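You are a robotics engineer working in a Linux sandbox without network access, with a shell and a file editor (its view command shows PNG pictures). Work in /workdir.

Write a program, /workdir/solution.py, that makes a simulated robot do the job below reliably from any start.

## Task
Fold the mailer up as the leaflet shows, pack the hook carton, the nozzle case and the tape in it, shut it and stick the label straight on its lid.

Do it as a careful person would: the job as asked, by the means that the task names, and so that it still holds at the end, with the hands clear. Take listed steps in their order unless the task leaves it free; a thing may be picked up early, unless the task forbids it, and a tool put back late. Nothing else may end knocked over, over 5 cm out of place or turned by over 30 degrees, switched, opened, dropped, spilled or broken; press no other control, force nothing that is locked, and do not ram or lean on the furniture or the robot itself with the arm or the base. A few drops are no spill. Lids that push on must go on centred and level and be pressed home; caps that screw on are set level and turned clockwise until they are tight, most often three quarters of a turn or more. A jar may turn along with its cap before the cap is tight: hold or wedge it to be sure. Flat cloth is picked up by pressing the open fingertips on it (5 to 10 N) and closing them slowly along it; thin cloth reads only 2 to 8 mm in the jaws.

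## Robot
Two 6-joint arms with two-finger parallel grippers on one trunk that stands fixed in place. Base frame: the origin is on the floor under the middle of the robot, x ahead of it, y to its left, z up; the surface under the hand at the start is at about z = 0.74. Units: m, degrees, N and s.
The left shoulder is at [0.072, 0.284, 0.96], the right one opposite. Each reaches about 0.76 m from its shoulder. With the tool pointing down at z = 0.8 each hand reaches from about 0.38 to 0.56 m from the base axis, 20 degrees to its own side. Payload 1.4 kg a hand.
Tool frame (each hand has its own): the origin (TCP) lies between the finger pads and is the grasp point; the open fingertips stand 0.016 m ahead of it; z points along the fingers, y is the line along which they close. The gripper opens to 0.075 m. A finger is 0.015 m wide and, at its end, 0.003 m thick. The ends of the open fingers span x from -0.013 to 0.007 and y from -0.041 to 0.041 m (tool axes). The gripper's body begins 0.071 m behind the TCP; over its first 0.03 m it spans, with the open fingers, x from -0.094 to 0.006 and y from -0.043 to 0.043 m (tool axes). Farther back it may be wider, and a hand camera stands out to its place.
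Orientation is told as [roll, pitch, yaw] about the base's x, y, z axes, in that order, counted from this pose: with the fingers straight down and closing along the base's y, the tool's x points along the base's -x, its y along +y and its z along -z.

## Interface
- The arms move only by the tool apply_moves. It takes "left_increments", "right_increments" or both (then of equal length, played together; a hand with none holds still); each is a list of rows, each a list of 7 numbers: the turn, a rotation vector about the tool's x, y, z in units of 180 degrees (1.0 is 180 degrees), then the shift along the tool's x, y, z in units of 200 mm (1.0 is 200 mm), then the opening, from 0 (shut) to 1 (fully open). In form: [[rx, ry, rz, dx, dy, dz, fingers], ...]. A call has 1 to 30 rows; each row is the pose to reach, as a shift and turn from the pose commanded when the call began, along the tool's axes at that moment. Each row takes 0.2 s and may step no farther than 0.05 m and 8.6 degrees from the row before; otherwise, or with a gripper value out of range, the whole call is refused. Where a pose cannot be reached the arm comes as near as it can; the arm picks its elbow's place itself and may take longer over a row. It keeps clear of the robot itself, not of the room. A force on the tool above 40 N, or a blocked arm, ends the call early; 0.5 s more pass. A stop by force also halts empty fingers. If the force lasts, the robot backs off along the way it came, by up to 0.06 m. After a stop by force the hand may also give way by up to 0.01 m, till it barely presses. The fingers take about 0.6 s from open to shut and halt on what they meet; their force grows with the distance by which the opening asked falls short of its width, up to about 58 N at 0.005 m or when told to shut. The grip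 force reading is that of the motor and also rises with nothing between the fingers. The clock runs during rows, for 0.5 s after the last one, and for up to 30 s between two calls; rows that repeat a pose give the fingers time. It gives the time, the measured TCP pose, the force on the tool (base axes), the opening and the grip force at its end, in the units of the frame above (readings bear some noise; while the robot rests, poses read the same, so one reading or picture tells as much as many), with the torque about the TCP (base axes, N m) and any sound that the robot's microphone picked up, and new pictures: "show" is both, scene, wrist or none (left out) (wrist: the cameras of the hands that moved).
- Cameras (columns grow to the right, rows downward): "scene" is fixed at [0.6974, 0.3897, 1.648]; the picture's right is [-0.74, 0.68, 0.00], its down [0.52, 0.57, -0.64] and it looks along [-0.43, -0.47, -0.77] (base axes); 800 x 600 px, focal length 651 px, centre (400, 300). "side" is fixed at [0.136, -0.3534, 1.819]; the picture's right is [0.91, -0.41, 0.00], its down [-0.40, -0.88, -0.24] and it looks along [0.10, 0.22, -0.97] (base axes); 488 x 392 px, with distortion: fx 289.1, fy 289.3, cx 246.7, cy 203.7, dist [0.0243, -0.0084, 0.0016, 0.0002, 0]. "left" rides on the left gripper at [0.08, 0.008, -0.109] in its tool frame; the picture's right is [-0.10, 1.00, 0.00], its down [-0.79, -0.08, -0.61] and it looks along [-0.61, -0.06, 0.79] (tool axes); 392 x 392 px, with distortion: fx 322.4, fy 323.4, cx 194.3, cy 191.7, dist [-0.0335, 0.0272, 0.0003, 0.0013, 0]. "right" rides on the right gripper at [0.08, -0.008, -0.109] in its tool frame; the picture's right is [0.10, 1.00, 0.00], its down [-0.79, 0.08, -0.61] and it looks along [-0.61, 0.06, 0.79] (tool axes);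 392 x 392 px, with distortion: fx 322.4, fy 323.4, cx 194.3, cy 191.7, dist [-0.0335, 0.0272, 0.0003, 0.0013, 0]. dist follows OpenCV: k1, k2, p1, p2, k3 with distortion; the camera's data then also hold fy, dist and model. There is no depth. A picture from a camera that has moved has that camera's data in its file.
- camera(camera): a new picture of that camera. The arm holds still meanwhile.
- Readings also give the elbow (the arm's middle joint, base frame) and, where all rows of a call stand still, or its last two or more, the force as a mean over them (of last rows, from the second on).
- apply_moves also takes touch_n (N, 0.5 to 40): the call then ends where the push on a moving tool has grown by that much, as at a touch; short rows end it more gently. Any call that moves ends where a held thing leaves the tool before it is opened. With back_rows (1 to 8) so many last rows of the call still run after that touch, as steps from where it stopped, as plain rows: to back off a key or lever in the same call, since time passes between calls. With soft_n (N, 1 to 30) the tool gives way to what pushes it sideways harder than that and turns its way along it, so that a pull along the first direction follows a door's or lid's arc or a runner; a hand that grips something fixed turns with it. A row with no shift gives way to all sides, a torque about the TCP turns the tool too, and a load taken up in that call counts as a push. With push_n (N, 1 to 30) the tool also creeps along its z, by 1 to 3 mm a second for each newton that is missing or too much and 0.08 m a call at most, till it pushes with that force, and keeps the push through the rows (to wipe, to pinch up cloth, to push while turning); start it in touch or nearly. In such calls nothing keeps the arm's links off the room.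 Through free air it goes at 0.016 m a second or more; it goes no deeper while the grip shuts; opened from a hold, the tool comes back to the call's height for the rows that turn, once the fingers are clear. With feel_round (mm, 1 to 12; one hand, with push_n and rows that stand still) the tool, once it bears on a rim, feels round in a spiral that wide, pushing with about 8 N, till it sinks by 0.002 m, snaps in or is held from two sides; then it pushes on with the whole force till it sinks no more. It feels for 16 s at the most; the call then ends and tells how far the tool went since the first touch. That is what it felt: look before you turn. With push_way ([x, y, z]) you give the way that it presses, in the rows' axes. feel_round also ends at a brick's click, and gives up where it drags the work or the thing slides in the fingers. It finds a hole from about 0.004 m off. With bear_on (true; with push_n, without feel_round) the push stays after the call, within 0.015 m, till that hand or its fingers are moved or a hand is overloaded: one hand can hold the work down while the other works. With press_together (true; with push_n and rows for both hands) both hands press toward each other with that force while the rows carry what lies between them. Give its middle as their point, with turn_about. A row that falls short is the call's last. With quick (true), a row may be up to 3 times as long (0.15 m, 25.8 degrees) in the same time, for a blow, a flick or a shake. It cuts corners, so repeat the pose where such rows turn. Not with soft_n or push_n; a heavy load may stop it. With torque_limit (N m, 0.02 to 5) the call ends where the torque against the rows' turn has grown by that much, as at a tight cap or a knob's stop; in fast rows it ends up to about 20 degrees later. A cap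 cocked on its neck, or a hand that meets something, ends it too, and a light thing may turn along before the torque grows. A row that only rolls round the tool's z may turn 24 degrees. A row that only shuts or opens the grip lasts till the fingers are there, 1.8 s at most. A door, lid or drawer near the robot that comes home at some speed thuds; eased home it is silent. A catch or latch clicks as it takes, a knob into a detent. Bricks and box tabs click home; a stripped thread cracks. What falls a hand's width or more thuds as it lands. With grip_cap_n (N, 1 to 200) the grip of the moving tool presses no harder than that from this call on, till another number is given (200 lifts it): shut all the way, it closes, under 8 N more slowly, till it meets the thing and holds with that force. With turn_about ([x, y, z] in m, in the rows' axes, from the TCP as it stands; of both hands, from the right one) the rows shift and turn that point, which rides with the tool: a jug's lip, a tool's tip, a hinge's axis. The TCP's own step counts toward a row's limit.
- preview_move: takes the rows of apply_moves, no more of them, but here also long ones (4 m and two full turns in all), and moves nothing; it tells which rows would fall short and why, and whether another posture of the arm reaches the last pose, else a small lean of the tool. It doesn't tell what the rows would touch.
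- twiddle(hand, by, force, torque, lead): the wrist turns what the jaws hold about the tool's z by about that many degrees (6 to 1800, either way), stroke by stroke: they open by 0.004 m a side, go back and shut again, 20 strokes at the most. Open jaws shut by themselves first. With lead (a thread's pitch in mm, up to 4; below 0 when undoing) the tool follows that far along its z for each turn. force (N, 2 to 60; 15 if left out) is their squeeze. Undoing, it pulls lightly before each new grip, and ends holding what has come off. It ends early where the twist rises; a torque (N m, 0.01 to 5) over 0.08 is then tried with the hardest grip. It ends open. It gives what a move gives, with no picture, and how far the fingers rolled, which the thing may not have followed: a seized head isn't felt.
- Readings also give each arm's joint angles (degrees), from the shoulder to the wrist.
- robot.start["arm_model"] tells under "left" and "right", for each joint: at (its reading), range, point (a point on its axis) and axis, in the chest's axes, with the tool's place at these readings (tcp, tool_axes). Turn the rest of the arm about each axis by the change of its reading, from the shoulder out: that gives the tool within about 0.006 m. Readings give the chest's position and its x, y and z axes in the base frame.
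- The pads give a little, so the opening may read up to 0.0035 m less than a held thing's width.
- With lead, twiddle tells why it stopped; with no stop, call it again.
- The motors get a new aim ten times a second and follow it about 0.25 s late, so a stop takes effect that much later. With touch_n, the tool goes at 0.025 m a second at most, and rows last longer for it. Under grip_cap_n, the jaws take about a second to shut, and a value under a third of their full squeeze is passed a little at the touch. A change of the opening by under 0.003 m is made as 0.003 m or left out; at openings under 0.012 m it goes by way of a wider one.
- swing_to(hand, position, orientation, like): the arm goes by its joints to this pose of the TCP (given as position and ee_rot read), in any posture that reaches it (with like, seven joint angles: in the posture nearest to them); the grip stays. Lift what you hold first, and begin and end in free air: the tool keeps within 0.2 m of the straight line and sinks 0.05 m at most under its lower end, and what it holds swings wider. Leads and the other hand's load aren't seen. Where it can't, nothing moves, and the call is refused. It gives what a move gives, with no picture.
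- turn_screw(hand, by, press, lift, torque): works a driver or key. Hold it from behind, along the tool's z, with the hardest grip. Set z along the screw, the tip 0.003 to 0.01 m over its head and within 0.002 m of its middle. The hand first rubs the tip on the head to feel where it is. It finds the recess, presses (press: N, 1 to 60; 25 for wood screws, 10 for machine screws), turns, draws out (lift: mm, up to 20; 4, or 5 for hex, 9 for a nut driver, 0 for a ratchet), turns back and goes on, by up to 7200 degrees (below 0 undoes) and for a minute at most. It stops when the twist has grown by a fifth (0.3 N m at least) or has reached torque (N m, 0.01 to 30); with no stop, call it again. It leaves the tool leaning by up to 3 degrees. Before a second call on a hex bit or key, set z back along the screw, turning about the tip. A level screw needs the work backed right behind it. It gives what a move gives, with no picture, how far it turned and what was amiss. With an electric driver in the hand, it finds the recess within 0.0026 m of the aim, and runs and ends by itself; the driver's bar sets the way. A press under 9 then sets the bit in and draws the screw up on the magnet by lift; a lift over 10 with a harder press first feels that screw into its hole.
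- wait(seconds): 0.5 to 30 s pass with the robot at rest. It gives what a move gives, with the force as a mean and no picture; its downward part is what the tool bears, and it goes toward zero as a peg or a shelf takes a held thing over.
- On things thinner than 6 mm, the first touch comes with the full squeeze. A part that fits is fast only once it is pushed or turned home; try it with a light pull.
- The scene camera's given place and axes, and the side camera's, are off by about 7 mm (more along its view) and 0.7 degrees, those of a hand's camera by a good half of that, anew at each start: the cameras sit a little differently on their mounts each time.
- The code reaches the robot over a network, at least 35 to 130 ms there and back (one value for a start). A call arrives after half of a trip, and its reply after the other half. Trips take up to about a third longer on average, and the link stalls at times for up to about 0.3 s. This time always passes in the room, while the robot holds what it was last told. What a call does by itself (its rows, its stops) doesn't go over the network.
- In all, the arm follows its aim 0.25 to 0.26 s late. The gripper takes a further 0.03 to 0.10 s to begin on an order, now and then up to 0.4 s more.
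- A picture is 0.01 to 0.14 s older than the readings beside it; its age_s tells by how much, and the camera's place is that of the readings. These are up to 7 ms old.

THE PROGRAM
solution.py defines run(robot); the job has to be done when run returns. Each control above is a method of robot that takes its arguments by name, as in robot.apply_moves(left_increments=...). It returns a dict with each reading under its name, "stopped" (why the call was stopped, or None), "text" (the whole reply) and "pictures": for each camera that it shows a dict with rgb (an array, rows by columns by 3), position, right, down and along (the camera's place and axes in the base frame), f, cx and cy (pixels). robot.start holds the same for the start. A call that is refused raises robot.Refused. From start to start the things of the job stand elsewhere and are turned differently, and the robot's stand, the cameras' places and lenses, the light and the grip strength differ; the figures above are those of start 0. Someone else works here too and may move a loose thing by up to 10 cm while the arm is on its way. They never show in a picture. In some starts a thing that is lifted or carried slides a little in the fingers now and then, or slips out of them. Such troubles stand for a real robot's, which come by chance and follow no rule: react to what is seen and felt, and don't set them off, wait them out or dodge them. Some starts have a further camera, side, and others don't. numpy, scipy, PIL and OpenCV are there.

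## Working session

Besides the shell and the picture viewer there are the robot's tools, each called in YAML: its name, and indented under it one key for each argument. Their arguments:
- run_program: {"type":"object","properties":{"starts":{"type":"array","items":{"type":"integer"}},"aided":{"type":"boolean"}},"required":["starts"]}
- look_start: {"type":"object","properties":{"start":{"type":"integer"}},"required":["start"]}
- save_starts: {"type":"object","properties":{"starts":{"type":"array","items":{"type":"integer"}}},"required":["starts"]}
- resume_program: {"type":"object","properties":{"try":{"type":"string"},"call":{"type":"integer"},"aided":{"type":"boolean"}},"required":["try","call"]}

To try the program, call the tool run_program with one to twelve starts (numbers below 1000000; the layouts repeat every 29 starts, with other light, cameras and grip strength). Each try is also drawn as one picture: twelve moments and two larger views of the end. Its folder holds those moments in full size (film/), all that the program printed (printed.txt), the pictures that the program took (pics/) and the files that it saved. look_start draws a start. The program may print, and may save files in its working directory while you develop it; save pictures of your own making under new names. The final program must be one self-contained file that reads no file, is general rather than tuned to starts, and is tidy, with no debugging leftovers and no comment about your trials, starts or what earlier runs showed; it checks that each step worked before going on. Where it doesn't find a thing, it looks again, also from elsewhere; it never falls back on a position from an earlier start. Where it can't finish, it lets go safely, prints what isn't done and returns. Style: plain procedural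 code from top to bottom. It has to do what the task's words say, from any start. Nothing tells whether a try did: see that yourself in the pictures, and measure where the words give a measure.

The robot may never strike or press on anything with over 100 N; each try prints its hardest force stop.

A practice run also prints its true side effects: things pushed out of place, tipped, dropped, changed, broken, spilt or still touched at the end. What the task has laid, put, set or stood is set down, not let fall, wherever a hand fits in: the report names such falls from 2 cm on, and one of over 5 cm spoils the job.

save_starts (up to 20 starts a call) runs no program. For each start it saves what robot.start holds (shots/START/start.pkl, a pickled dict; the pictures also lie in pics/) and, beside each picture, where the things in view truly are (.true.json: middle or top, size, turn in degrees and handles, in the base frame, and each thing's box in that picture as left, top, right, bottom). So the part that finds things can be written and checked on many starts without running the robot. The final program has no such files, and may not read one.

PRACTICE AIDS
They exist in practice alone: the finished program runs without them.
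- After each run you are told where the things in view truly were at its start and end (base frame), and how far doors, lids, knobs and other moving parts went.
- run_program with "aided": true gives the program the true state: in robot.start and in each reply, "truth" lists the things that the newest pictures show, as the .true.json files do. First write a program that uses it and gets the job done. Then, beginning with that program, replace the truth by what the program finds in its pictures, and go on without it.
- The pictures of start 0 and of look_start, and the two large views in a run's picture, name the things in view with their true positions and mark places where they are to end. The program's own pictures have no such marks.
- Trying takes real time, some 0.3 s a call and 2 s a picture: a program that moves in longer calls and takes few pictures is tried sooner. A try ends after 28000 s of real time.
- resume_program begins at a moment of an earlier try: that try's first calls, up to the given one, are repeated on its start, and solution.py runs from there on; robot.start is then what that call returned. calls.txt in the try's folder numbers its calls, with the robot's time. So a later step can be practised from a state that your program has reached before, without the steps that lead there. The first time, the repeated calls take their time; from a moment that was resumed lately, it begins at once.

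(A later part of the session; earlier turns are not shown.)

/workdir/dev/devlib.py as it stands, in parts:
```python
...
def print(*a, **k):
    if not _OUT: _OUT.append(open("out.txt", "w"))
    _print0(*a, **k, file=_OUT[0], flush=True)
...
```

View /workdir/v/a.png

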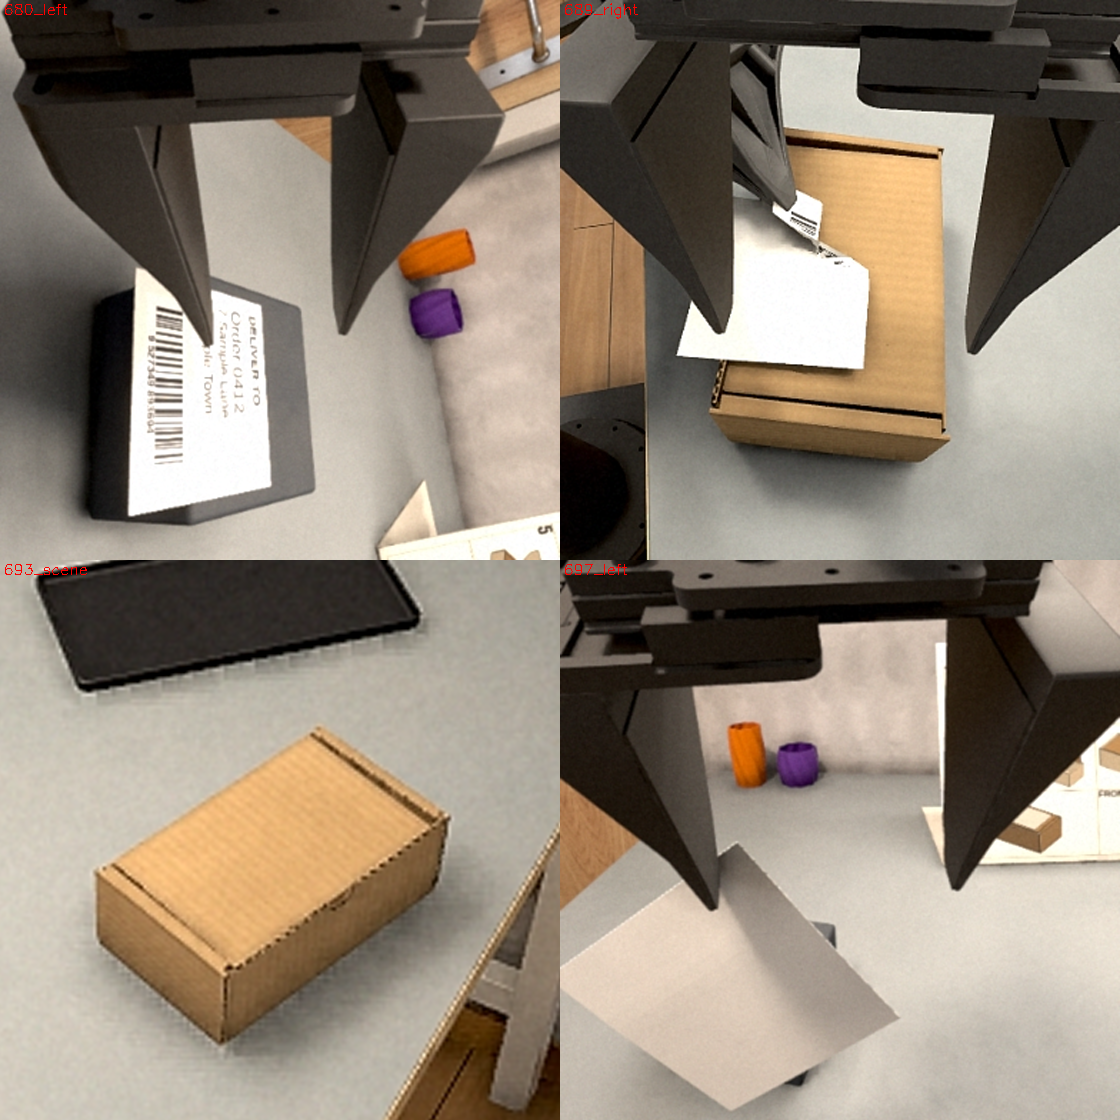

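```bash
cd /workdir && cat > dev/labs.py <<'EOF'
import glob, os, re, cv2, numpy as np, sys
ims=[]
for d in sorted(sum([glob.glob('/workdir/runs/%s_start*'%r) for r in sys.argv[1:]],[])):
    names=sorted([n[:-4] for n in os.listdir(d+'/pics') if n.endswith('.png')], key=lambda n:int(n.split('_')[0]))
    num=lambda n:int(n.split('_')[0])
    k=[i for i in range(1,len(names)-1) if names[i].endswith('left') and num(names[i])-num(names[i-1])>1 and names[i+1].endswith('right') and 8<=num(names[i+1])-num(names[i])<=13]
    if not k or num(names[k[-1]])<400: continue
    im=np.ascontiguousarray(cv2.resize(cv2.imread(d+'/pics/'+names[k[-1]+1]+'.png')[::-1,::-1][60:340,60:340],(250,250)))
    cv2.putText(im,d[-3:]+' '+names[k[-1]+1],(3,14),0,0.5,(0,0,255),1); ims.append(im)
while len(ims)%6: ims.append(ims[0]*0)
cv2.imwrite('/workdir/v/a.png',np.vstack([np.hstack(ims[i:i+6]) for i in range(0,len(ims),6)]))
EOF
python3 dev/labs.py 167 172; cat src/a_base.py src/c_frame.py
```

```text
"""Fold a roll-end mailer, pack three things in it, shut it and label it.

Lengths are in metres unless a name or comment says mm; angles are in degrees.
The mailer's frame has its origin on the table under the middle of the base panel,
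u toward the lid, v to the left and z up.
"""
import re
from collections import namedtuple
from types import SimpleNamespace

import cv2
import numpy as np
from scipy.ndimage import map_coordinates
from scipy.optimize import least_squares
from scipy.spatial.transform import Rotation

HANDS = ("left", "right")
SIGN = {"left": 1, "right": -1}
TABLE = 0.74
JAW = 0.075
STIFFNESS = 4.5  # of an arm against an upward push at its stiffest, N per mm
JOINT_STIFFNESS = np.array([250, 350, 170, 15, 14, 11])  # N m per radian
X, Y, Z = np.eye(3)
DOWN = np.diag([-1.0, 1.0, -1.0])
TIP = np.array([0.0, 0.0, 0.016])
LIMITS = np.array([[-148, 173], [-88, 118], [25, 175], [-88, 88], [2, 178], [-118, 118]], float)
UPPER_ARM, FOREARM, WRIST_LINK = 0.264, (0.245, 0.06), 0.074
WRIST = np.array([-0.044, 0.0, -0.1663])
HAND_PARTS = np.array([[-0.044, 0, -0.09], [-0.044, 0, -0.16], [-0.044, 0, -0.2],  # the gripper's body
                       [0.07, 0, -0.12], [-0.017, 0.023, -0.067], [-0.017, -0.023, -0.067]])  # camera, fingers' roots
TRUNK = [([0, 0, 820], [150, 432, 30]), ([60, 300, 920], [50, 50, 80])]  # middles and half sizes, mm

S = SimpleNamespace()


class Failed(Exception):
    """A step that did not work and cannot be made good."""


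# ---------------------------------------------------------------- geometry

def turn(axis, degrees):
    """Rotation matrix about a unit axis."""
    return cv2.Rodrigues(np.asarray(axis, float) * np.radians(degrees))[0]


def turn_of(R):
    """Rotation vector of a matrix, in degrees."""
    return Rotation.from_matrix(R).as_rotvec(degrees=True)


def unit(v):
    return np.asarray(v, float) / np.linalg.norm(v)


def from_angles(angles):
    return Rotation.from_euler("xyz", angles, degrees=True).as_matrix() @ DOWN


# ---------------------------------------------------------------- arms

def joints(hand, p, R):
    """Joint angles for a tool pose; beyond the arm's length, those of the stretched arm."""
    s = SIGN[hand]
    wrist = p + R @ WRIST - [0.06, 0.3 * s, 0.96]
    heading = np.arctan2(wrist[1], wrist[0])
    out = np.array([np.cos(heading), np.sin(heading), 0.0])
    across = np.array([-out[1], out[0], 0.0])
    pitch = np.arctan2(R[:, 2] @ out, R[2, 2]) % (2 * np.pi)
    link = np.sin(pitch) * out + np.cos(pitch) * Z
    hinge = np.cos(pitch) * -out + np.sin(pitch) * Z
    end = wrist - WRIST_LINK * link
    r, h, fore = end @ out - 0.02, end[2], np.hypot(*FOREARM)
    cosine = (r * r + h * h - UPPER_ARM ** 2 - fore ** 2) / (2 * UPPER_ARM * fore)
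    bend = np.arccos(np.clip(cosine, -1, 1))
    shoulder = np.arctan2(r, h) - np.arctan2(fore * np.sin(bend), UPPER_ARM + fore * np.cos(bend))
    elbow = bend + np.arctan2(FOREARM[1], FOREARM[0])
    lean = np.pi / 2 + s * np.arcsin(np.clip(R[:, 2] @ across, -1, 1))
    roll = s * np.arctan2(-R[:, 1] @ hinge, -R[:, 0] @ hinge)
    return np.degrees([-s * heading, shoulder, elbow, pitch - shoulder - elbow, lean, roll])


def arm_chain(hand, q):
    """Points along the arm from its shoulder to its wrist at these joint angles, and the tool's axes."""
    s = SIGN[hand]
    R = turn(Z, -s * q[0])
    chain = [np.array([0.06, 0.3 * s, 0.96]) + 0.02 * R[:, 0]]
    for angle, bulge, link in zip(q[1:4], (0, FOREARM[1], 0.055), (UPPER_ARM * Z, FOREARM[0] * Z - FOREARM[1] * X, WRIST_LINK * Z)):
        R = R @ turn(Y, angle)
        chain += [chain[-1] + R @ [-bulge, 0, 0.06], chain[-1] + R @ link]
    return chain, R @ turn(X, -s * (q[4] - 90)) @ turn(Z, -s * q[5])


def tool_pose(hand, q):
    chain, R = arm_chain(hand, q)
    return chain[-1] - R @ WRIST, R


def room(hand, p, R):
    """Degrees left to the nearest joint limit at this pose."""
    q = joints(hand, p, R)
    return min((q - LIMITS[:, 0]).min(), (LIMITS[:, 1] - q).min())


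def distances(points, blocks):
    """From each point to the nearest of some blocks, which are given by their middles and half sizes."""
    return np.min([np.linalg.norm(np.maximum(np.abs(points - middle) - half, 0), axis=1) for middle, half in blocks], 0)


def leeway(hand, p, R):
    """Spare mm between the gripper or its camera and the robot's platform and shoulders; joint limits count likewise."""
    gaps = distances((p + HAND_PARTS @ R.T) * [1000, 1000 * SIGN[hand], 1000], TRUNK)
    return min(4 * (room(hand, *read_pose(hand, p, R)) - 3), (gaps - [68, 68, 68, 50, 43, 43]).min())


def within_reach(choices, what):
    """Of (leeway, result) pairs, the first result that has leeway, or else the one that lacks least."""
    best = (-12, None)
    for least, result in choices:
        if least > 0:
            return result
        best = max(best, (least, result), key=lambda choice: choice[0])
    if best[1] is None:
        raise Failed("the %s is out of reach" % what)
    return best[1]


def true_pose(hand, p, R, errors=None):
    """Where the tool really is when the motors read this pose.

    The errors are six joint offsets, a shift of the arm's foot (mm) and the sag of two joints.
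    """
    e = S.errors[hand] if errors is None else errors
    q = joints(hand, p, R)
    beyond = p - tool_pose(hand, q)[0] if q[2] < LIMITS[2, 0] else 0
    q = q + e[:6]
    q[2] += e[9] * np.sin(np.radians(q[1] + q[2]))
    q[3] += e[10] * np.sin(np.radians(q[1] + q[2] + q[3]))
    p, R = tool_pose(hand, q)
    return p + beyond + e[6:9] / 1000, R


def read_pose(hand, p, R):
    """The pose to command so that the tool really gets to this one."""
    aim_p, aim_R = p, R
    for _ in range(3):
        got_p, got_R = true_pose(hand, aim_p, aim_R)
        aim_p, aim_R = aim_p + p - got_p, R @ got_R.T @ aim_R
    return aim_p, Rotation.from_matrix(aim_R).as_matrix()


def reading(hand):
    return np.array(S.last[hand + "_position"]), from_angles(S.last[hand + "_ee_rot"])


def where(hand):
    """The true pose of the TCP now."""
    return true_pose(hand, *reading(hand))


def aim(hand):
    """The true pose that the hand was last sent to."""
    return true_pose(hand, *S.command[hand])


def rows_between(ways, step, swing):
    """Cut each hand's list of (place, axes, opening) into equally many short rows; low over the table they are shorter."""
    rows = {hand: [] for hand in ways}
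    now = {hand: aim(hand) for hand in ways}
    for index in range(max(len(way) for way in ways.values())):
        goal = {hand: way[min(index, len(way) - 1)] for hand, way in ways.items()}
        shift = {hand: goal[hand][0] - now[hand][0] for hand in ways}
        spin = {hand: turn_of(goal[hand][1] @ now[hand][1].T) for hand in ways}
        stride = min(step, 0.02) if min(goal[hand][0][2] for hand in ways) < TABLE + 0.1 else step
        count = max(max(np.linalg.norm(shift[h]) / stride, np.linalg.norm(spin[h]) / swing) for h in ways)
        count = max(1, int(np.ceil(count - 0.01)))
        for hand in ways:
            for part in np.arange(1, count + 1) / count:
                pose = now[hand][0] + part * shift[hand], turn(spin[hand], part) @ now[hand][1]
                rows[hand].append((*read_pose(hand, *pose), goal[hand][2]))
            now[hand] = goal[hand][:2]
    return rows


def send(rows, **options):
    """One call of up to 30 rows. Tells why it stopped early, if it did."""
    increments = {}
    for hand in rows:
        p0, R0 = S.command[hand]
        increments[hand + "_increments"] = [
            [*(turn_of(R0.T @ R) / 180), *(R0.T @ (p - p0) / 0.2), float(np.clip(opening / JAW, 0, 1))]
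            for p, R, opening in rows[hand]]
    S.last = S.robot.apply_moves(**increments, **options)
    S.heard += re.findall(r"click|thud", S.last["text"])
    stopped = S.last["stopped"]
    shorts = re.findall(r"(left|right) hand out of reach.*?\(row (\d+):.*?short by ([\d.]+) m", S.last["text"])
    for hand in rows:
        p, R, S.opening[hand] = rows[hand][int(shorts[0][1]) - 1 if shorts else -1]
        S.command[hand] = reading(hand) if stopped else (p, R)
    # A row that falls short ends the call; the command then lies so much nearer to where the hand is.
    for hand, _, missing in shorts:
        (p, R), (read_p, read_R) = S.command[hand], reading(hand)
        part = min(1, (float(missing) + 0.002) / (np.linalg.norm(read_p - p) + 1e-6))
        S.command[hand] = p + part * (read_p - p), turn(turn_of(read_R @ R.T), part) @ R
    if stopped:
        # A stop also takes the load off the idle hand, which may be holding the mailer down.
        for hand in set(HANDS) - set(rows):
            before, S.command[hand] = aim(hand), reading(hand)
            if np.linalg.norm(before[0] - aim(hand)[0]) > 0.004 and "left the tool" in stopped:
                send(rows_between({hand: [(*before, S.opening[hand])]}, 0.01, 5))
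    return stopped or shorts and "out of reach"


def move(ways, step=0.035, swing=7.5, rest=0, **options):
    """Take one or both hands through their waypoints; False if they stopped or fell short.

    Whatever slips off the fingers ends a call; the move then goes on.
    """
    rows = rows_between(ways, step, swing)
    rows = {hand: way + way[-1:] * rest for hand, way in rows.items()}
    while all(rows.values()):
        S.stopped = send({hand: way[:30] for hand, way in rows.items()}, **options)
        slipped = re.search(r"row (\d+).*left the tool", S.stopped or "")
        if slipped:
            ahead = {hand: way[int(slipped[1]) - 1:] for hand, way in rows.items()}
            rows = rows_between({hand: [(*true_pose(hand, p, R), opening) for p, R, opening in way]
                                 for hand, way in ahead.items()}, step, swing)
        elif S.stopped:
            return False
        else:
            rows = {hand: way[30:] for hand, way in rows.items()}
    return True


def go(hand, p, R, opening=None, **options):
    return move({hand: [(p, R, S.opening[hand] if opening is None else opening)]}, **options)


def travel(goals, **options):
    """Take hands through free air to their waypoints by turning each joint evenly."""
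    unpark(*goals)
    ways = {}
    for hand, (p, R, opening) in goals.items():
        between = np.linspace(joints(hand, *aim(hand)), joints(hand, p, R), 5)[1:-1]
        ways[hand] = [(*tool_pose(hand, q), opening) for q in between] + [(p, R, opening)]
    return move(ways, step=0.045, **options)


def park_pose(hand, aside=0):
    """Where a hand waits, with its arm turned outward by so many degrees."""
    s = SIGN[hand]
    spin = turn(Z, s * aside)
    return [0.06, 0.3 * s, 0.97] + spin @ [0.23, 0.08 * s, 0], spin @ DOWN, S.opening[hand]


def park(*hands):
    """Lift hands well over the table, and then turn their arms out of the fixed cameras' view."""
    busy = set(hands) - S.parked
    if busy:
        travel({hand: park_pose(hand) for hand in busy})
    hiding = {hand for hand in busy if S.aside[hand]}
    if hiding:
        travel({hand: park_pose(hand, S.aside[hand]) for hand in hiding})
        S.parked |= hiding


def unpark(*hands):
    needed = S.parked & set(hands)
    if needed:
        S.parked -= needed
        travel({hand: park_pose(hand) for hand in needed})


def begin(robot):
    S.robot, S.last, S.heard = robot, robot.start, []
    S.command = {hand: reading(hand) for hand in HANDS}
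    S.opening = {hand: S.last[hand + "_opening"] for hand in HANDS}
    S.errors = {hand: np.zeros(17) for hand in HANDS}
    S.fixed = {name: camera_of(picture) for name, picture in robot.start["pictures"].items() if name not in HANDS}
    S.play = {name: (2, 0.5) if name in HANDS else (12, 1.2) for name in robot.start["pictures"]}
    S.folds, S.locked, S.parked, S.mount = dict.fromkeys(HINGES, 0.0), set(), set(), {}
    for hand in HANDS:
        camera, (p, R) = camera_of(robot.start["pictures"][hand]), reading(hand)
        S.mount[hand] = camera._replace(p=R.T @ (camera.p - p), R=R.T @ camera.R)




# ---------------------------------------------------------------- poses in the mailer's frame

def stance(yaw=0.0, ahead=0.0, out=0.0):
    """Axes of the left tool in the mailer's frame.

    From pointing down with the camera toward the robot, it is turned about the vertical (90 puts the camera
    inward), leans outward and then points so far ahead.
    """
    return turn(Y, -ahead) @ turn(X, -out) @ turn(Z, yaw) @ DOWN


def at(hand, point, axes, opening=0.0, finger=0, pose=None):
    """Waypoint that puts the fingertips (or with finger 1 or -1, that one's pad) at a point.

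    Point and opening are in mm, in the frame of the mailer or of the given pose. All is told as for the left hand
    and mirrored for the right.
    """
    origin, frame = frame_of(S.pose if pose is None else pose)
    mirror = np.diag([1, SIGN[hand], 1])
    p = (np.array(point) - finger * opening / 2 * axes[:, 1]) / 1000 - axes @ TIP
    return origin + frame @ mirror @ p, frame @ mirror @ axes @ mirror, opening / 1000


def trace(hand, way, pose=None, **options):
    """Take the fingertips along waypoints, each given as for at()."""
    return move({hand: [at(hand, *stop, pose=pose) for stop in way]}, **options)


def polar(angle, along, above=0.0):
    """Level distance from a crease and height of a point on a panel that is folded up by this angle."""
    c, s = np.cos(np.radians(angle)), np.sin(np.radians(angle))
    return along * c - above * s, 1.5 + along * s + above * c


def lag(hand):
    """How far the fingertips are held back from where they were sent (mm, told as for the left hand)."""
    (p, R), (aim_p, aim_R) = where(hand), aim(hand)
    return frame_of(S.pose)[1].T @ (p + R @ TIP - aim_p - aim_R @ TIP) * 1000 * [1, SIGN[hand], 1]


def tip_height(hand):
    p, R = where(hand)
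    return ((p + R @ TIP)[2] - TABLE) * 1000


def bear_down(force, *hands, most=14):
    """Lower or raise the hands, in so many steps at most, till each presses down with about that force."""
    for _ in range(most):
        missing = {hand: force - S.last[hand + "_ft_force"][2] for hand in hands}
        if max(map(abs, missing.values())) < 2.5:
            break
        if min(map(tip_height, hands)) < -15:
            raise Failed("there is no table under the hand")
        move({hand: [(aim(hand)[0] - Z * missing[hand] / STIFFNESS / 1000, aim(hand)[1], S.opening[hand])]
              for hand in hands}, step=0.005)


def lean_on(hand, force=16):
    """Press what the hand holds straight down on the table, by loading each joint with its share of the force."""
    q, missing = joints(hand, *reading(hand)), Z * force
    slopes = np.array([tool_pose(hand, q + 0.01 * e)[0] - tool_pose(hand, q)[0] for e in np.eye(6)]) / np.radians(0.01)
    for _ in range(3):
        q = q - np.degrees(slopes @ missing / JOINT_STIFFNESS)
        reached = go(hand, *true_pose(hand, *tool_pose(hand, q)), step=0.01, swing=3)
        missing = Z * (force - S.last[hand + "_ft_force"][2]) * 0.7
        if missing[2] < 2.5 or not reached:
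            break
    rep("lean", hand)  #dev


def hold(hand, u, v, axes):
    """Pin the card to the table with the fingertips."""
    travel({hand: at(hand, (u, v, 70), axes)})
    trace(hand, [((u, v, 14), axes)])
    trace(hand, [((u, v, 3), axes)], step=0.006)
    bear_down(13, hand)


def feel_table(hand, stop):
    """Press a fingertip on the table at this stop, and tell how far over the stop the table is felt (mm)."""
    point, *rest = stop
    trace(hand, [(np.add(point, [0, 0, 12]), *rest)])
    trace(hand, [stop], step=0.005)
    start = tip_height(hand) - lag(hand)[2]
    bear_down(13, hand)
    return tip_height(hand) - start


def outer_pad(u, v, z):
    return (u, v, z), stance(0, 3, 8), 55, 1


def push_on_edge(hand, u, v, push):
    """Slide the outer pad along the table against a flat panel's cut edge; if it sticks on the table, it is eased off.

    Gives the height at which the table is felt, and the push with what the arm sags outward added to it (mm).
    """
    floor = feel_table(hand, outer_pad(u, v + 10, 0))
    push += np.clip(lag(hand)[1] - 1, 0, 5)
    trace(hand, [outer_pad(u, v + 9, floor - 0.5), outer_pad(u, v - push, floor - 0.5)], step=0.005)
    for rise in (0.7, 1.9, 3.1, 4.3):
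        print("  gap %.1f F %.1f" % (lag(hand)[1] - push, S.last[hand + "_ft_force"][2]), end="")  #dev
        if lag(hand)[1] < push + 4:
            break
        trace(hand, [outer_pad(u, v - push, floor + rise)])
    print(" push %.1f" % push)  #dev
    return floor, push


def lift_edge(hand, u, v, length):
    """Pry a flat side panel off the table: one pad pushes on its cut edge and takes it up briskly by friction.

    While the edge is on the pad it holds the fingers back, which tells that it came along.
    """
    trace(hand, [outer_pad(u, v + 10, 50)])
    for push in (14, 17, 11, 20):
        floor, push = push_on_edge(hand, u, v, push)
        arc = [polar(angle, length) for angle in (16, 32, 48)]
        trace(hand, [outer_pad(u, v + out - length - push, floor + z - 2.5) for out, z in arc], step=0.02)
        held = lag(hand)[1] > 6.5
        print("lift: floor %.1f held %.1f" % (floor, lag(hand)[1]))  #dev
        trace(hand, [outer_pad(u, v + 12, 45)])
        if held:
            return
    raise Failed("a panel does not come off the table")


def pause(seconds):
    S.last = S.robot.wait(seconds=seconds)
```

View /workdir/v/a.png

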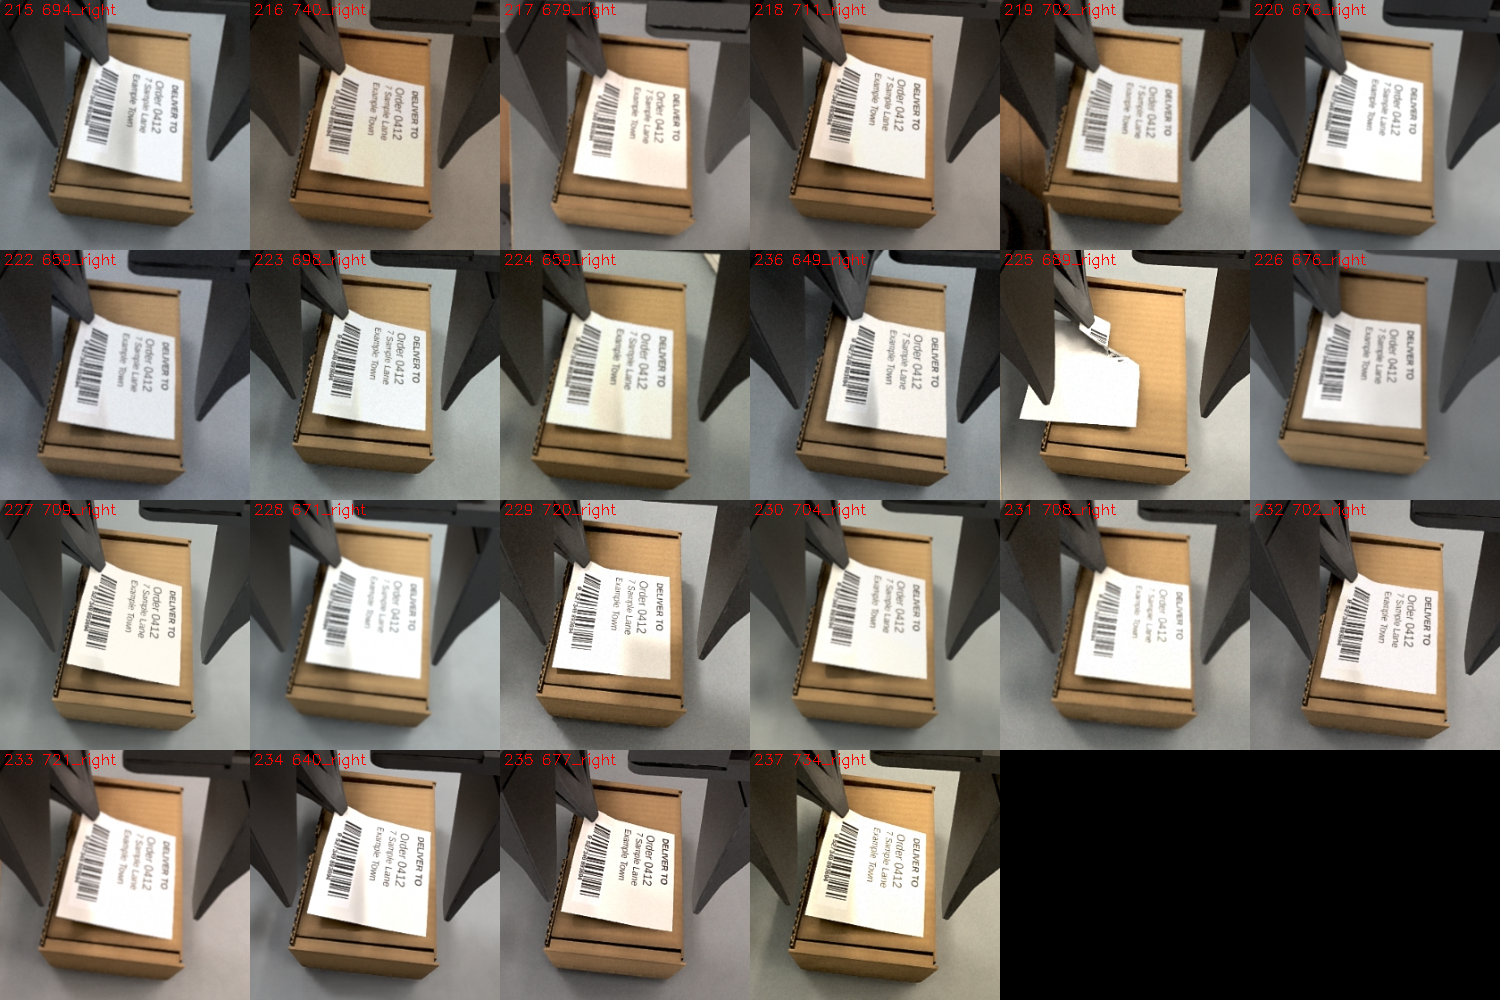

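save_starts:
  starts: [225]

```text
shots/225: start.pkl, pics/000_scene.true.json, pics/000_right.true.json, pics/000_left.true.json, pics/000_side.true.json
```

```bash
cd /workdir && cat dev/load2.py; cat dev/e4.py; cat dev/devlib.py; cat mk.sh rel.sh; grep -n "VIEWPOINTS\b" -A6 src/d_z_place.py | head -40; grep -n "^FEEDER\|^LID\|FEEDER =\|LID =" src/*.py; python3 - <<'EOF'
import json
t=json.load(open('/workdir/shots/225/pics/000_scene.true.json'))
for x in (t if isinstance(t,list) else t.get('things',t)):
    if 'label' in str(x): print(x)
EOF
```

```text
exec(open("/workdir/dev/load.py").read())
import re, warnings; warnings.simplefilter("ignore")
_d = open("/workdir/dev/devlib.py").read()
exec(_d[_d.index("FULL = {"):_d.index("def preview")]); exec(_d[_d.index("def truth_pose"):_d.index("_locate0")])
def run(robot):
    chain(robot)
# ---------------------------------------------------------------- dev only
import pickle, time, os
np.set_printoptions(precision=1, suppress=True, linewidth=200)
LOG = []
_print0 = print; _OUT = []
def print(*a, **k):
    if not _OUT: _OUT.append(open("out.txt", "w"))
    _print0(*a, **k, file=_OUT[0], flush=True)
_T0 = time.time()
_look0 = look
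def look(name):
    r = S.robot.camera(camera=name)
    v = View(name, hand_camera(name, reading(name)) if name in HANDS else S.fixed[name], balanced(r["pictures"][name]["rgb"]), {h: (*where(h), S.last[h + "_opening"]) for h in HANDS})
    S.truth = r.get("truth")
    LOG.append(dict(tag=getattr(S, "tag", ""), name=name, cam=tuple(v.camera), rgb=r["pictures"][name]["rgb"], truth=S.truth, t=S.last["t"], hands={h: (*where(h), S.last[h + "_opening"]) for h in HANDS}, pose=getattr(S, "pose", None), folds=dict(getattr(S, "folds", {}))))
    return v
def dump():
    pickle.dump(LOG, open("log.pkl", "wb"))
class Counting:
    def __init__(self, robot, n=0): self.r = robot; self.n = n; self.start = robot.start
    def __getattr__(self, k):
        f = getattr(self.r, k)
        if k == "Refused": return f
        def g(**kw):
            self.n += 1
            return f(**kw)
        return g
def checkpoint(name):
    d = {k: v for k, v in vars(S).items() if k != "robot"}
    d["last"] = {k: v for k, v in d["last"].items() if k != "pictures"}
    d["fixed"] = {k: tuple(v) for k, v in S.fixed.items()}; d["mount"] = {k: tuple(v) for k, v in S.mount.items()}
    d["calls"] = S.robot.n
    pickle.dump(d, open(f"ck_{name}.pkl", "wb"))
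    print("CK", name, "call", S.robot.n, "t", S.last["t"], "wall %.0f" % (time.time() - _T0))
def restore(robot, path):
    vars(S).update(pickle.load(open(path, "rb")))
    S.fixed = {k: Camera(*v) for k, v in S.fixed.items()}; S.mount = {k: Camera(*v) for k, v in S.mount.items()}
    S.robot = Counting(robot, S.calls); S.heard = []
    if not hasattr(S, "aside"): S.aside, S.parked = dict.fromkeys(HANDS, 0), set()
    if not hasattr(S, "play"): S.play = {n: (2, 0.5) if n in HANDS else (1, 0.03) for n in (*HANDS, *S.fixed)}
def local(p):
    o, A = frame_of(S.pose)
    return A.T @ (p - o) * 1000
def rep(tag, *hands):
    o, A = frame_of(S.pose)
    for h in hands or HANDS:
        p, R = where(h); pa, Ra = aim(h)
        print(tag, h[0], "tip", local(p + R @ TIP), "lag", A.T @ (p + R @ TIP - pa - Ra @ TIP) * 1000, "rot", A.T @ turn_of(R @ Ra.T), "F", A.T @ S.last[h + "_ft_force"], "op %.1f" % (S.last[h + "_opening"] * 1000), S.last["stopped"] or "", *[l for l in S.last["text"].split("\n") if "reach" in l or "sound" in l or "click" in l])
def angles(tag, *cams):
    S.tag = tag; T = {}
    for c in cams or ("scene",):
        look(c)
        T.update({t["name"]: t for t in S.truth or []})
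    m = T.get("mailer")
    short = lambda n: "".join(w[0] for w in n.split()[1:]).upper()
    print(tag, "TRUE", m and (np.round(np.array(m["centre"]) * 1000), m["yaw"] + 90, m["tilt"]), " ".join("%s=%.0f" % (short(n), t["now"]) for n, t in sorted(T.items()) if "now" in t and abs(t["now"]) > 1))
    return T
def tell(tag, *hands):
    T = {t["name"]: t for t in S.last.get("truth") or []}
    m = T.get("mailer")
    short = lambda n: "".join(w[0] for w in n.split()[1:]).upper()
    print(tag, "t%.0f" % S.last["t"], m and ((local(np.array(m["centre"]))[:2]), "%.0f" % (m["yaw"] + 90 - S.pose[2]), m["tilt"]), " ".join("%s=%.0f" % (short(n), t["now"]) for n, t in sorted(T.items()) if "now" in t and abs(t["now"]) > 1))
    for h in hands: rep("   ", h)
    return T
_move0 = move
def move(ways, **kw):
    for h, way in ways.items():
        r = [round(room(h, *read_pose(h, *w[:2]))) for w in way]
        if min(r) < 3: print("ROOM", h, r)
    ok = _move0(ways, **kw)
    if not ok:
        print("SHORT", S.stopped, [l for l in S.last["text"].split("\n") if "reach" in l])
        S.shorts = getattr(S, "shorts", 0) + 1
        if S.shorts > 9: raise Failed("too many stops")
    return ok
_send0 = send
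def send(rows, **kw):
    r = _send0(rows, **kw)
    if r: print("STOP", r[:70])
    for l in S.last["text"].split("\n"):
        if any(k in l for k in ("sound", "click", "heard", "thud")): print("SOUND", l)
    return r
FULL = {"front": "front wall", "back": "back wall", "lid": "lid", "flap": "tuck flap"}
for _h in HANDS: FULL.update({_h + " front ear": _h + " front ear", _h + " back ear": _h + " back ear", _h + " wing": _h + " lid wing", _h + " outer": _h + " outer wall", _h + " top": _h + " wall top", _h + " inner": _h + " inner wall"})
def preview(hand, stops):
    p0, R0 = S.command[hand]; rows = []
    for st in stops:
        p, R, op = at(hand, *st); p, R = read_pose(hand, p, R)
        rows.append([*(turn_of(R0.T @ R) / 180), *(R0.T @ (p - p0) / 0.2), op / JAW])
    return S.robot.preview_move(**{hand + "_increments": rows})

def peek(tag, cam, *hands):
    S.tag = tag; look(cam)
    short = lambda n: "".join(w[0] for w in n.split()[1:]).upper()
    print(tag, " ".join("%s=%.1f" % (short(t["name"]), t["now"]) for t in sorted(S.truth or [], key=lambda t: t["name"]) if "now" in t and abs(t["now"]) > 2))
    for h in hands: rep("    ", h)
import sys
SH = {k: "".join(w[0] for w in k.split()).upper() if " " in k else k for k in FULL}
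def recent(n=4): return {t["name"]: t for e in LOG[-n:] for t in e["truth"] or []}
def truth_pose(T):
    A, B, yaws = [], [], []
    for k, uv in (("front", (-54, 0)), ("back", (54, 0)), ("left outer", (0, 93.3)), ("right outer", (0, -93.3))):
        if "mailer " + FULL[k] in T: A.append(uv); B.append(np.array(T["mailer " + FULL[k]]["pivot"][:2]) * 1000)
    if "mailer" in T: A.append((0, 0)); B.append(np.array(T["mailer"]["centre"][:2]) * 1000); yaws.append((T["mailer"]["yaw"] + 180) % 180 - 90)
    for k in ("front", "back", "lid", "flap"):
        if "mailer " + FULL[k] in T: a = np.array(T["mailer " + FULL[k]]["axis"]); a = a * np.sign(a[1]); yaws.append(np.degrees(np.arctan2(-a[0], a[1])))
    if not A and "mailer lid" in T and getattr(S, "folds", {}).get("back", 0) > 87: A.append((54, 0)); B.append(np.array(T["mailer lid"]["pivot"][:2]) * 1000)
    if not A or not yaws: return None
    yaw = np.mean(yaws); return np.r_[(np.array(B) - np.array(A) @ turn(Z, yaw)[:2, :2].T).mean(0) / 1000, yaw]
def gauged(p, yaw):
    m, g = S.anchor, S.gauge
    return np.r_[m[:2] + g[:2] + turn(Z, g[2])[:2, :2] @ (np.array(p[:2]) - m[:2]), yaw + g[2]]
_locate0 = locate
def locate(*hands, **kw):
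    f = sys._getframe(1); S.tag = "%s:%d" % (f.f_code.co_name, f.f_lineno - f.f_code.co_firstlineno)
    before, old = S.pose, dict(S.folds)
    try: return _locate0(*hands, **kw)
    finally:
        n = len(S.fixed) + 2; T = recent(n); tp = truth_pose(T)
        for e in LOG[-n:]: e["worked"] = dict(kw.get("worked", ())); e["fit"] = S.state; e["locked"] = set(S.locked)
        err = "" if tp is None or not hasattr(S, "gauge") else (S.pose - gauged(tp, tp[2])) * [1000, 1000, 1]
        tr = {k: T["mailer " + n]["now"] for k, n in FULL.items() if "mailer " + n in T}
        show = [k for k in HINGES if k in kw.get("worked", ()) or abs(S.folds[k] - old[k]) > 3 or k in tr and abs(tr[k] - S.folds[k]) > 4]
        d = turn(Z, -before[2])[:2, :2] @ (S.pose - before)[:2] * 1000
        print(S.tag, "c%d t%.0f" % (S.robot.n, S.last["t"]), "(%.0f %.0f %.0f)" % (*S.pose[:2] * 1000, S.pose[2]), "moved %.0f %.0f %.0f" % (*d, S.pose[2] - before[2]), "err", err, "tilt %.1f" % np.hypot(*S.state[3:5]), "sh %.2f" % S.share,
              " ".join("%s=%.0f%s" % (SH[k], S.folds[k], "/%.0f" % tr[k] if k in tr else "") for k in show))
def judge(name, place):
    t = recent(1).get(name)
    if t: e = place - gauged(t["centre"], t["yaw"] + (90 if name == "label" else 0)); print("  spot error", e[:2] * 1000, "%.0f" % ((e[2] + 90) % 180 - 90))
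def show_items():
    T = recent(); m = truth_pose(T); line = ""
    for n in GOODS:
        if n in T and m is not None:
            t = T[n]; q = turn(Z, -m[2]) @ (np.array(t["centre"]) - [*m[:2], TABLE]) * 1000
            if abs(q[1]) < 120: line += " %s %.0f %.0f %.0f y%.0f t%.0f" % (n[:4], *q, (t["yaw"] - m[2] + 90) % 180 - 90, t["tilt"])
    print("  items", line)
def lab(tag, *cams):
    S.tag = tag
    for c in cams: look(c)
    T = recent(len(cams) or 1); t = T.get("label"); f = T.get("mailer lid")
    if t and f and np.hypot(*(np.array(t["centre"]) - f["pivot"])[:2]) < 0.12:
        a = np.array(f["axis"]) * np.sign(f["axis"][1]); yw = np.degrees(np.arctan2(-a[0], a[1]))
        d = turn(Z, -yw) @ (np.array(t["centre"]) - f["pivot"]) * 1000 + [54, 0, 0]
        print(tag, "TRUE label", d, "yaw %.0f" % (t["yaw"] + 90 - yw), "tilt", t["tilt"], "z", (np.array(t["foot_top_z"]) - TABLE) * 1000, "lid", f["now"])
    else: print(tag, t and (t["centre"], t["yaw"], t["tilt"], t["foot_top_z"]))
def first(robot):
    begin(Counting(robot)); find_mailer(); S.tag = "start"
    tp = truth_pose(recent(len(S.fixed)))
    if tp is not None: S.anchor, S.gauge = tp, S.pose - tp; print("gauge", S.gauge * [1000, 1000, 1], "pose", S.pose * [1000, 1000, 1])
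def chain(robot, begin_at=0, stop_at=99, ck=None):
    try:
        if ck: restore(robot, ck)
        else: first(robot); checkpoint("0")
        for i, stage in list(enumerate(STAGES))[begin_at:stop_at]:
            stage(); checkpoint(str(i + 1)); _print0(i + 1, S.robot.n, end="; ")
    except Failed as e: print("FAILED", e); _print0("FAILED", e)
    except Exception:
        import traceback; print(traceback.format_exc()); _print0("ERROR", traceback.format_exc()[-300:])
    finally: dump()
STAGES = [raise_walls, prepare_sides, lock_sides, pack, crease_lid, close, label]
def revive(robot, run, ck, tag, calls):
    """State of an earlier try just after the locate with this tag."""
    restore(robot, "/workdir/runs/%s/ck_%s.pkl" % (run, ck)); S.robot.n = calls
    e = [e for e in pickle.load(open("/workdir/runs/%s/log.pkl" % run, "rb")) if e["tag"] == tag][-1]
    S.last = robot.start if "left_position" in robot.start else robot.wait(seconds=0.5)
    S.pose = e["pose"]; p, R, op = at("left", *VIEWPOINTS["side"])
    S.command = {"left": read_pose("left", p, R), "right": reading("right")}; S.opening = {"left": op, "right": 0}
    st = e["fit"]; S.pose, S.folds, S.locked = np.r_[st[:2] / 1000, st[5]], dict(zip(HINGES, st[6:])), e["locked"]
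def adopt(robot, ck):
    """Calibration of another try on the same start, state from the truth."""
    restore(robot, "/workdir/runs/" + ck)
    S.last = robot.start if "left_position" in robot.start else robot.wait(seconds=0.5)
    S.command = {h: reading(h) for h in HANDS}; S.opening = {h: S.last[h + "_opening"] for h in HANDS}
    S.aside, S.parked = dict.fromkeys(HANDS, 0), set()
    T = angles("adopt", *S.fixed, *HANDS); tp = truth_pose(T); S.pose = gauged(tp, tp[2])
    S.folds.update({k: T["mailer " + n]["now"] for k, n in FULL.items() if "mailer " + n in T})
    rep("adopted")
#!/bin/bash
cd /workdir; cat src/*.py dev/devlib.py ${1:-dev/e1.py} > solution.py; python3 -m py_compile solution.py
#!/bin/bash
cd /workdir; cat src/*.py | grep -v '#dev$' > solution.py; python3 -m py_compile solution.py
src/d_spot.py:13:FEEDER = 75  # height of the label on it, mm
src/h_lid.py:5:LID = 67.5  # height of the shut lid, mm
{'name': 'label', 'centre': [0.414, 0.471, 0.815], 'size': [0.1, 0.091, 0.0], 'yaw': -95.0, 'tilt': 0, 'foot_top_z': [0.814, 0.816], 'box': [230, 449, 329, 544]}
```

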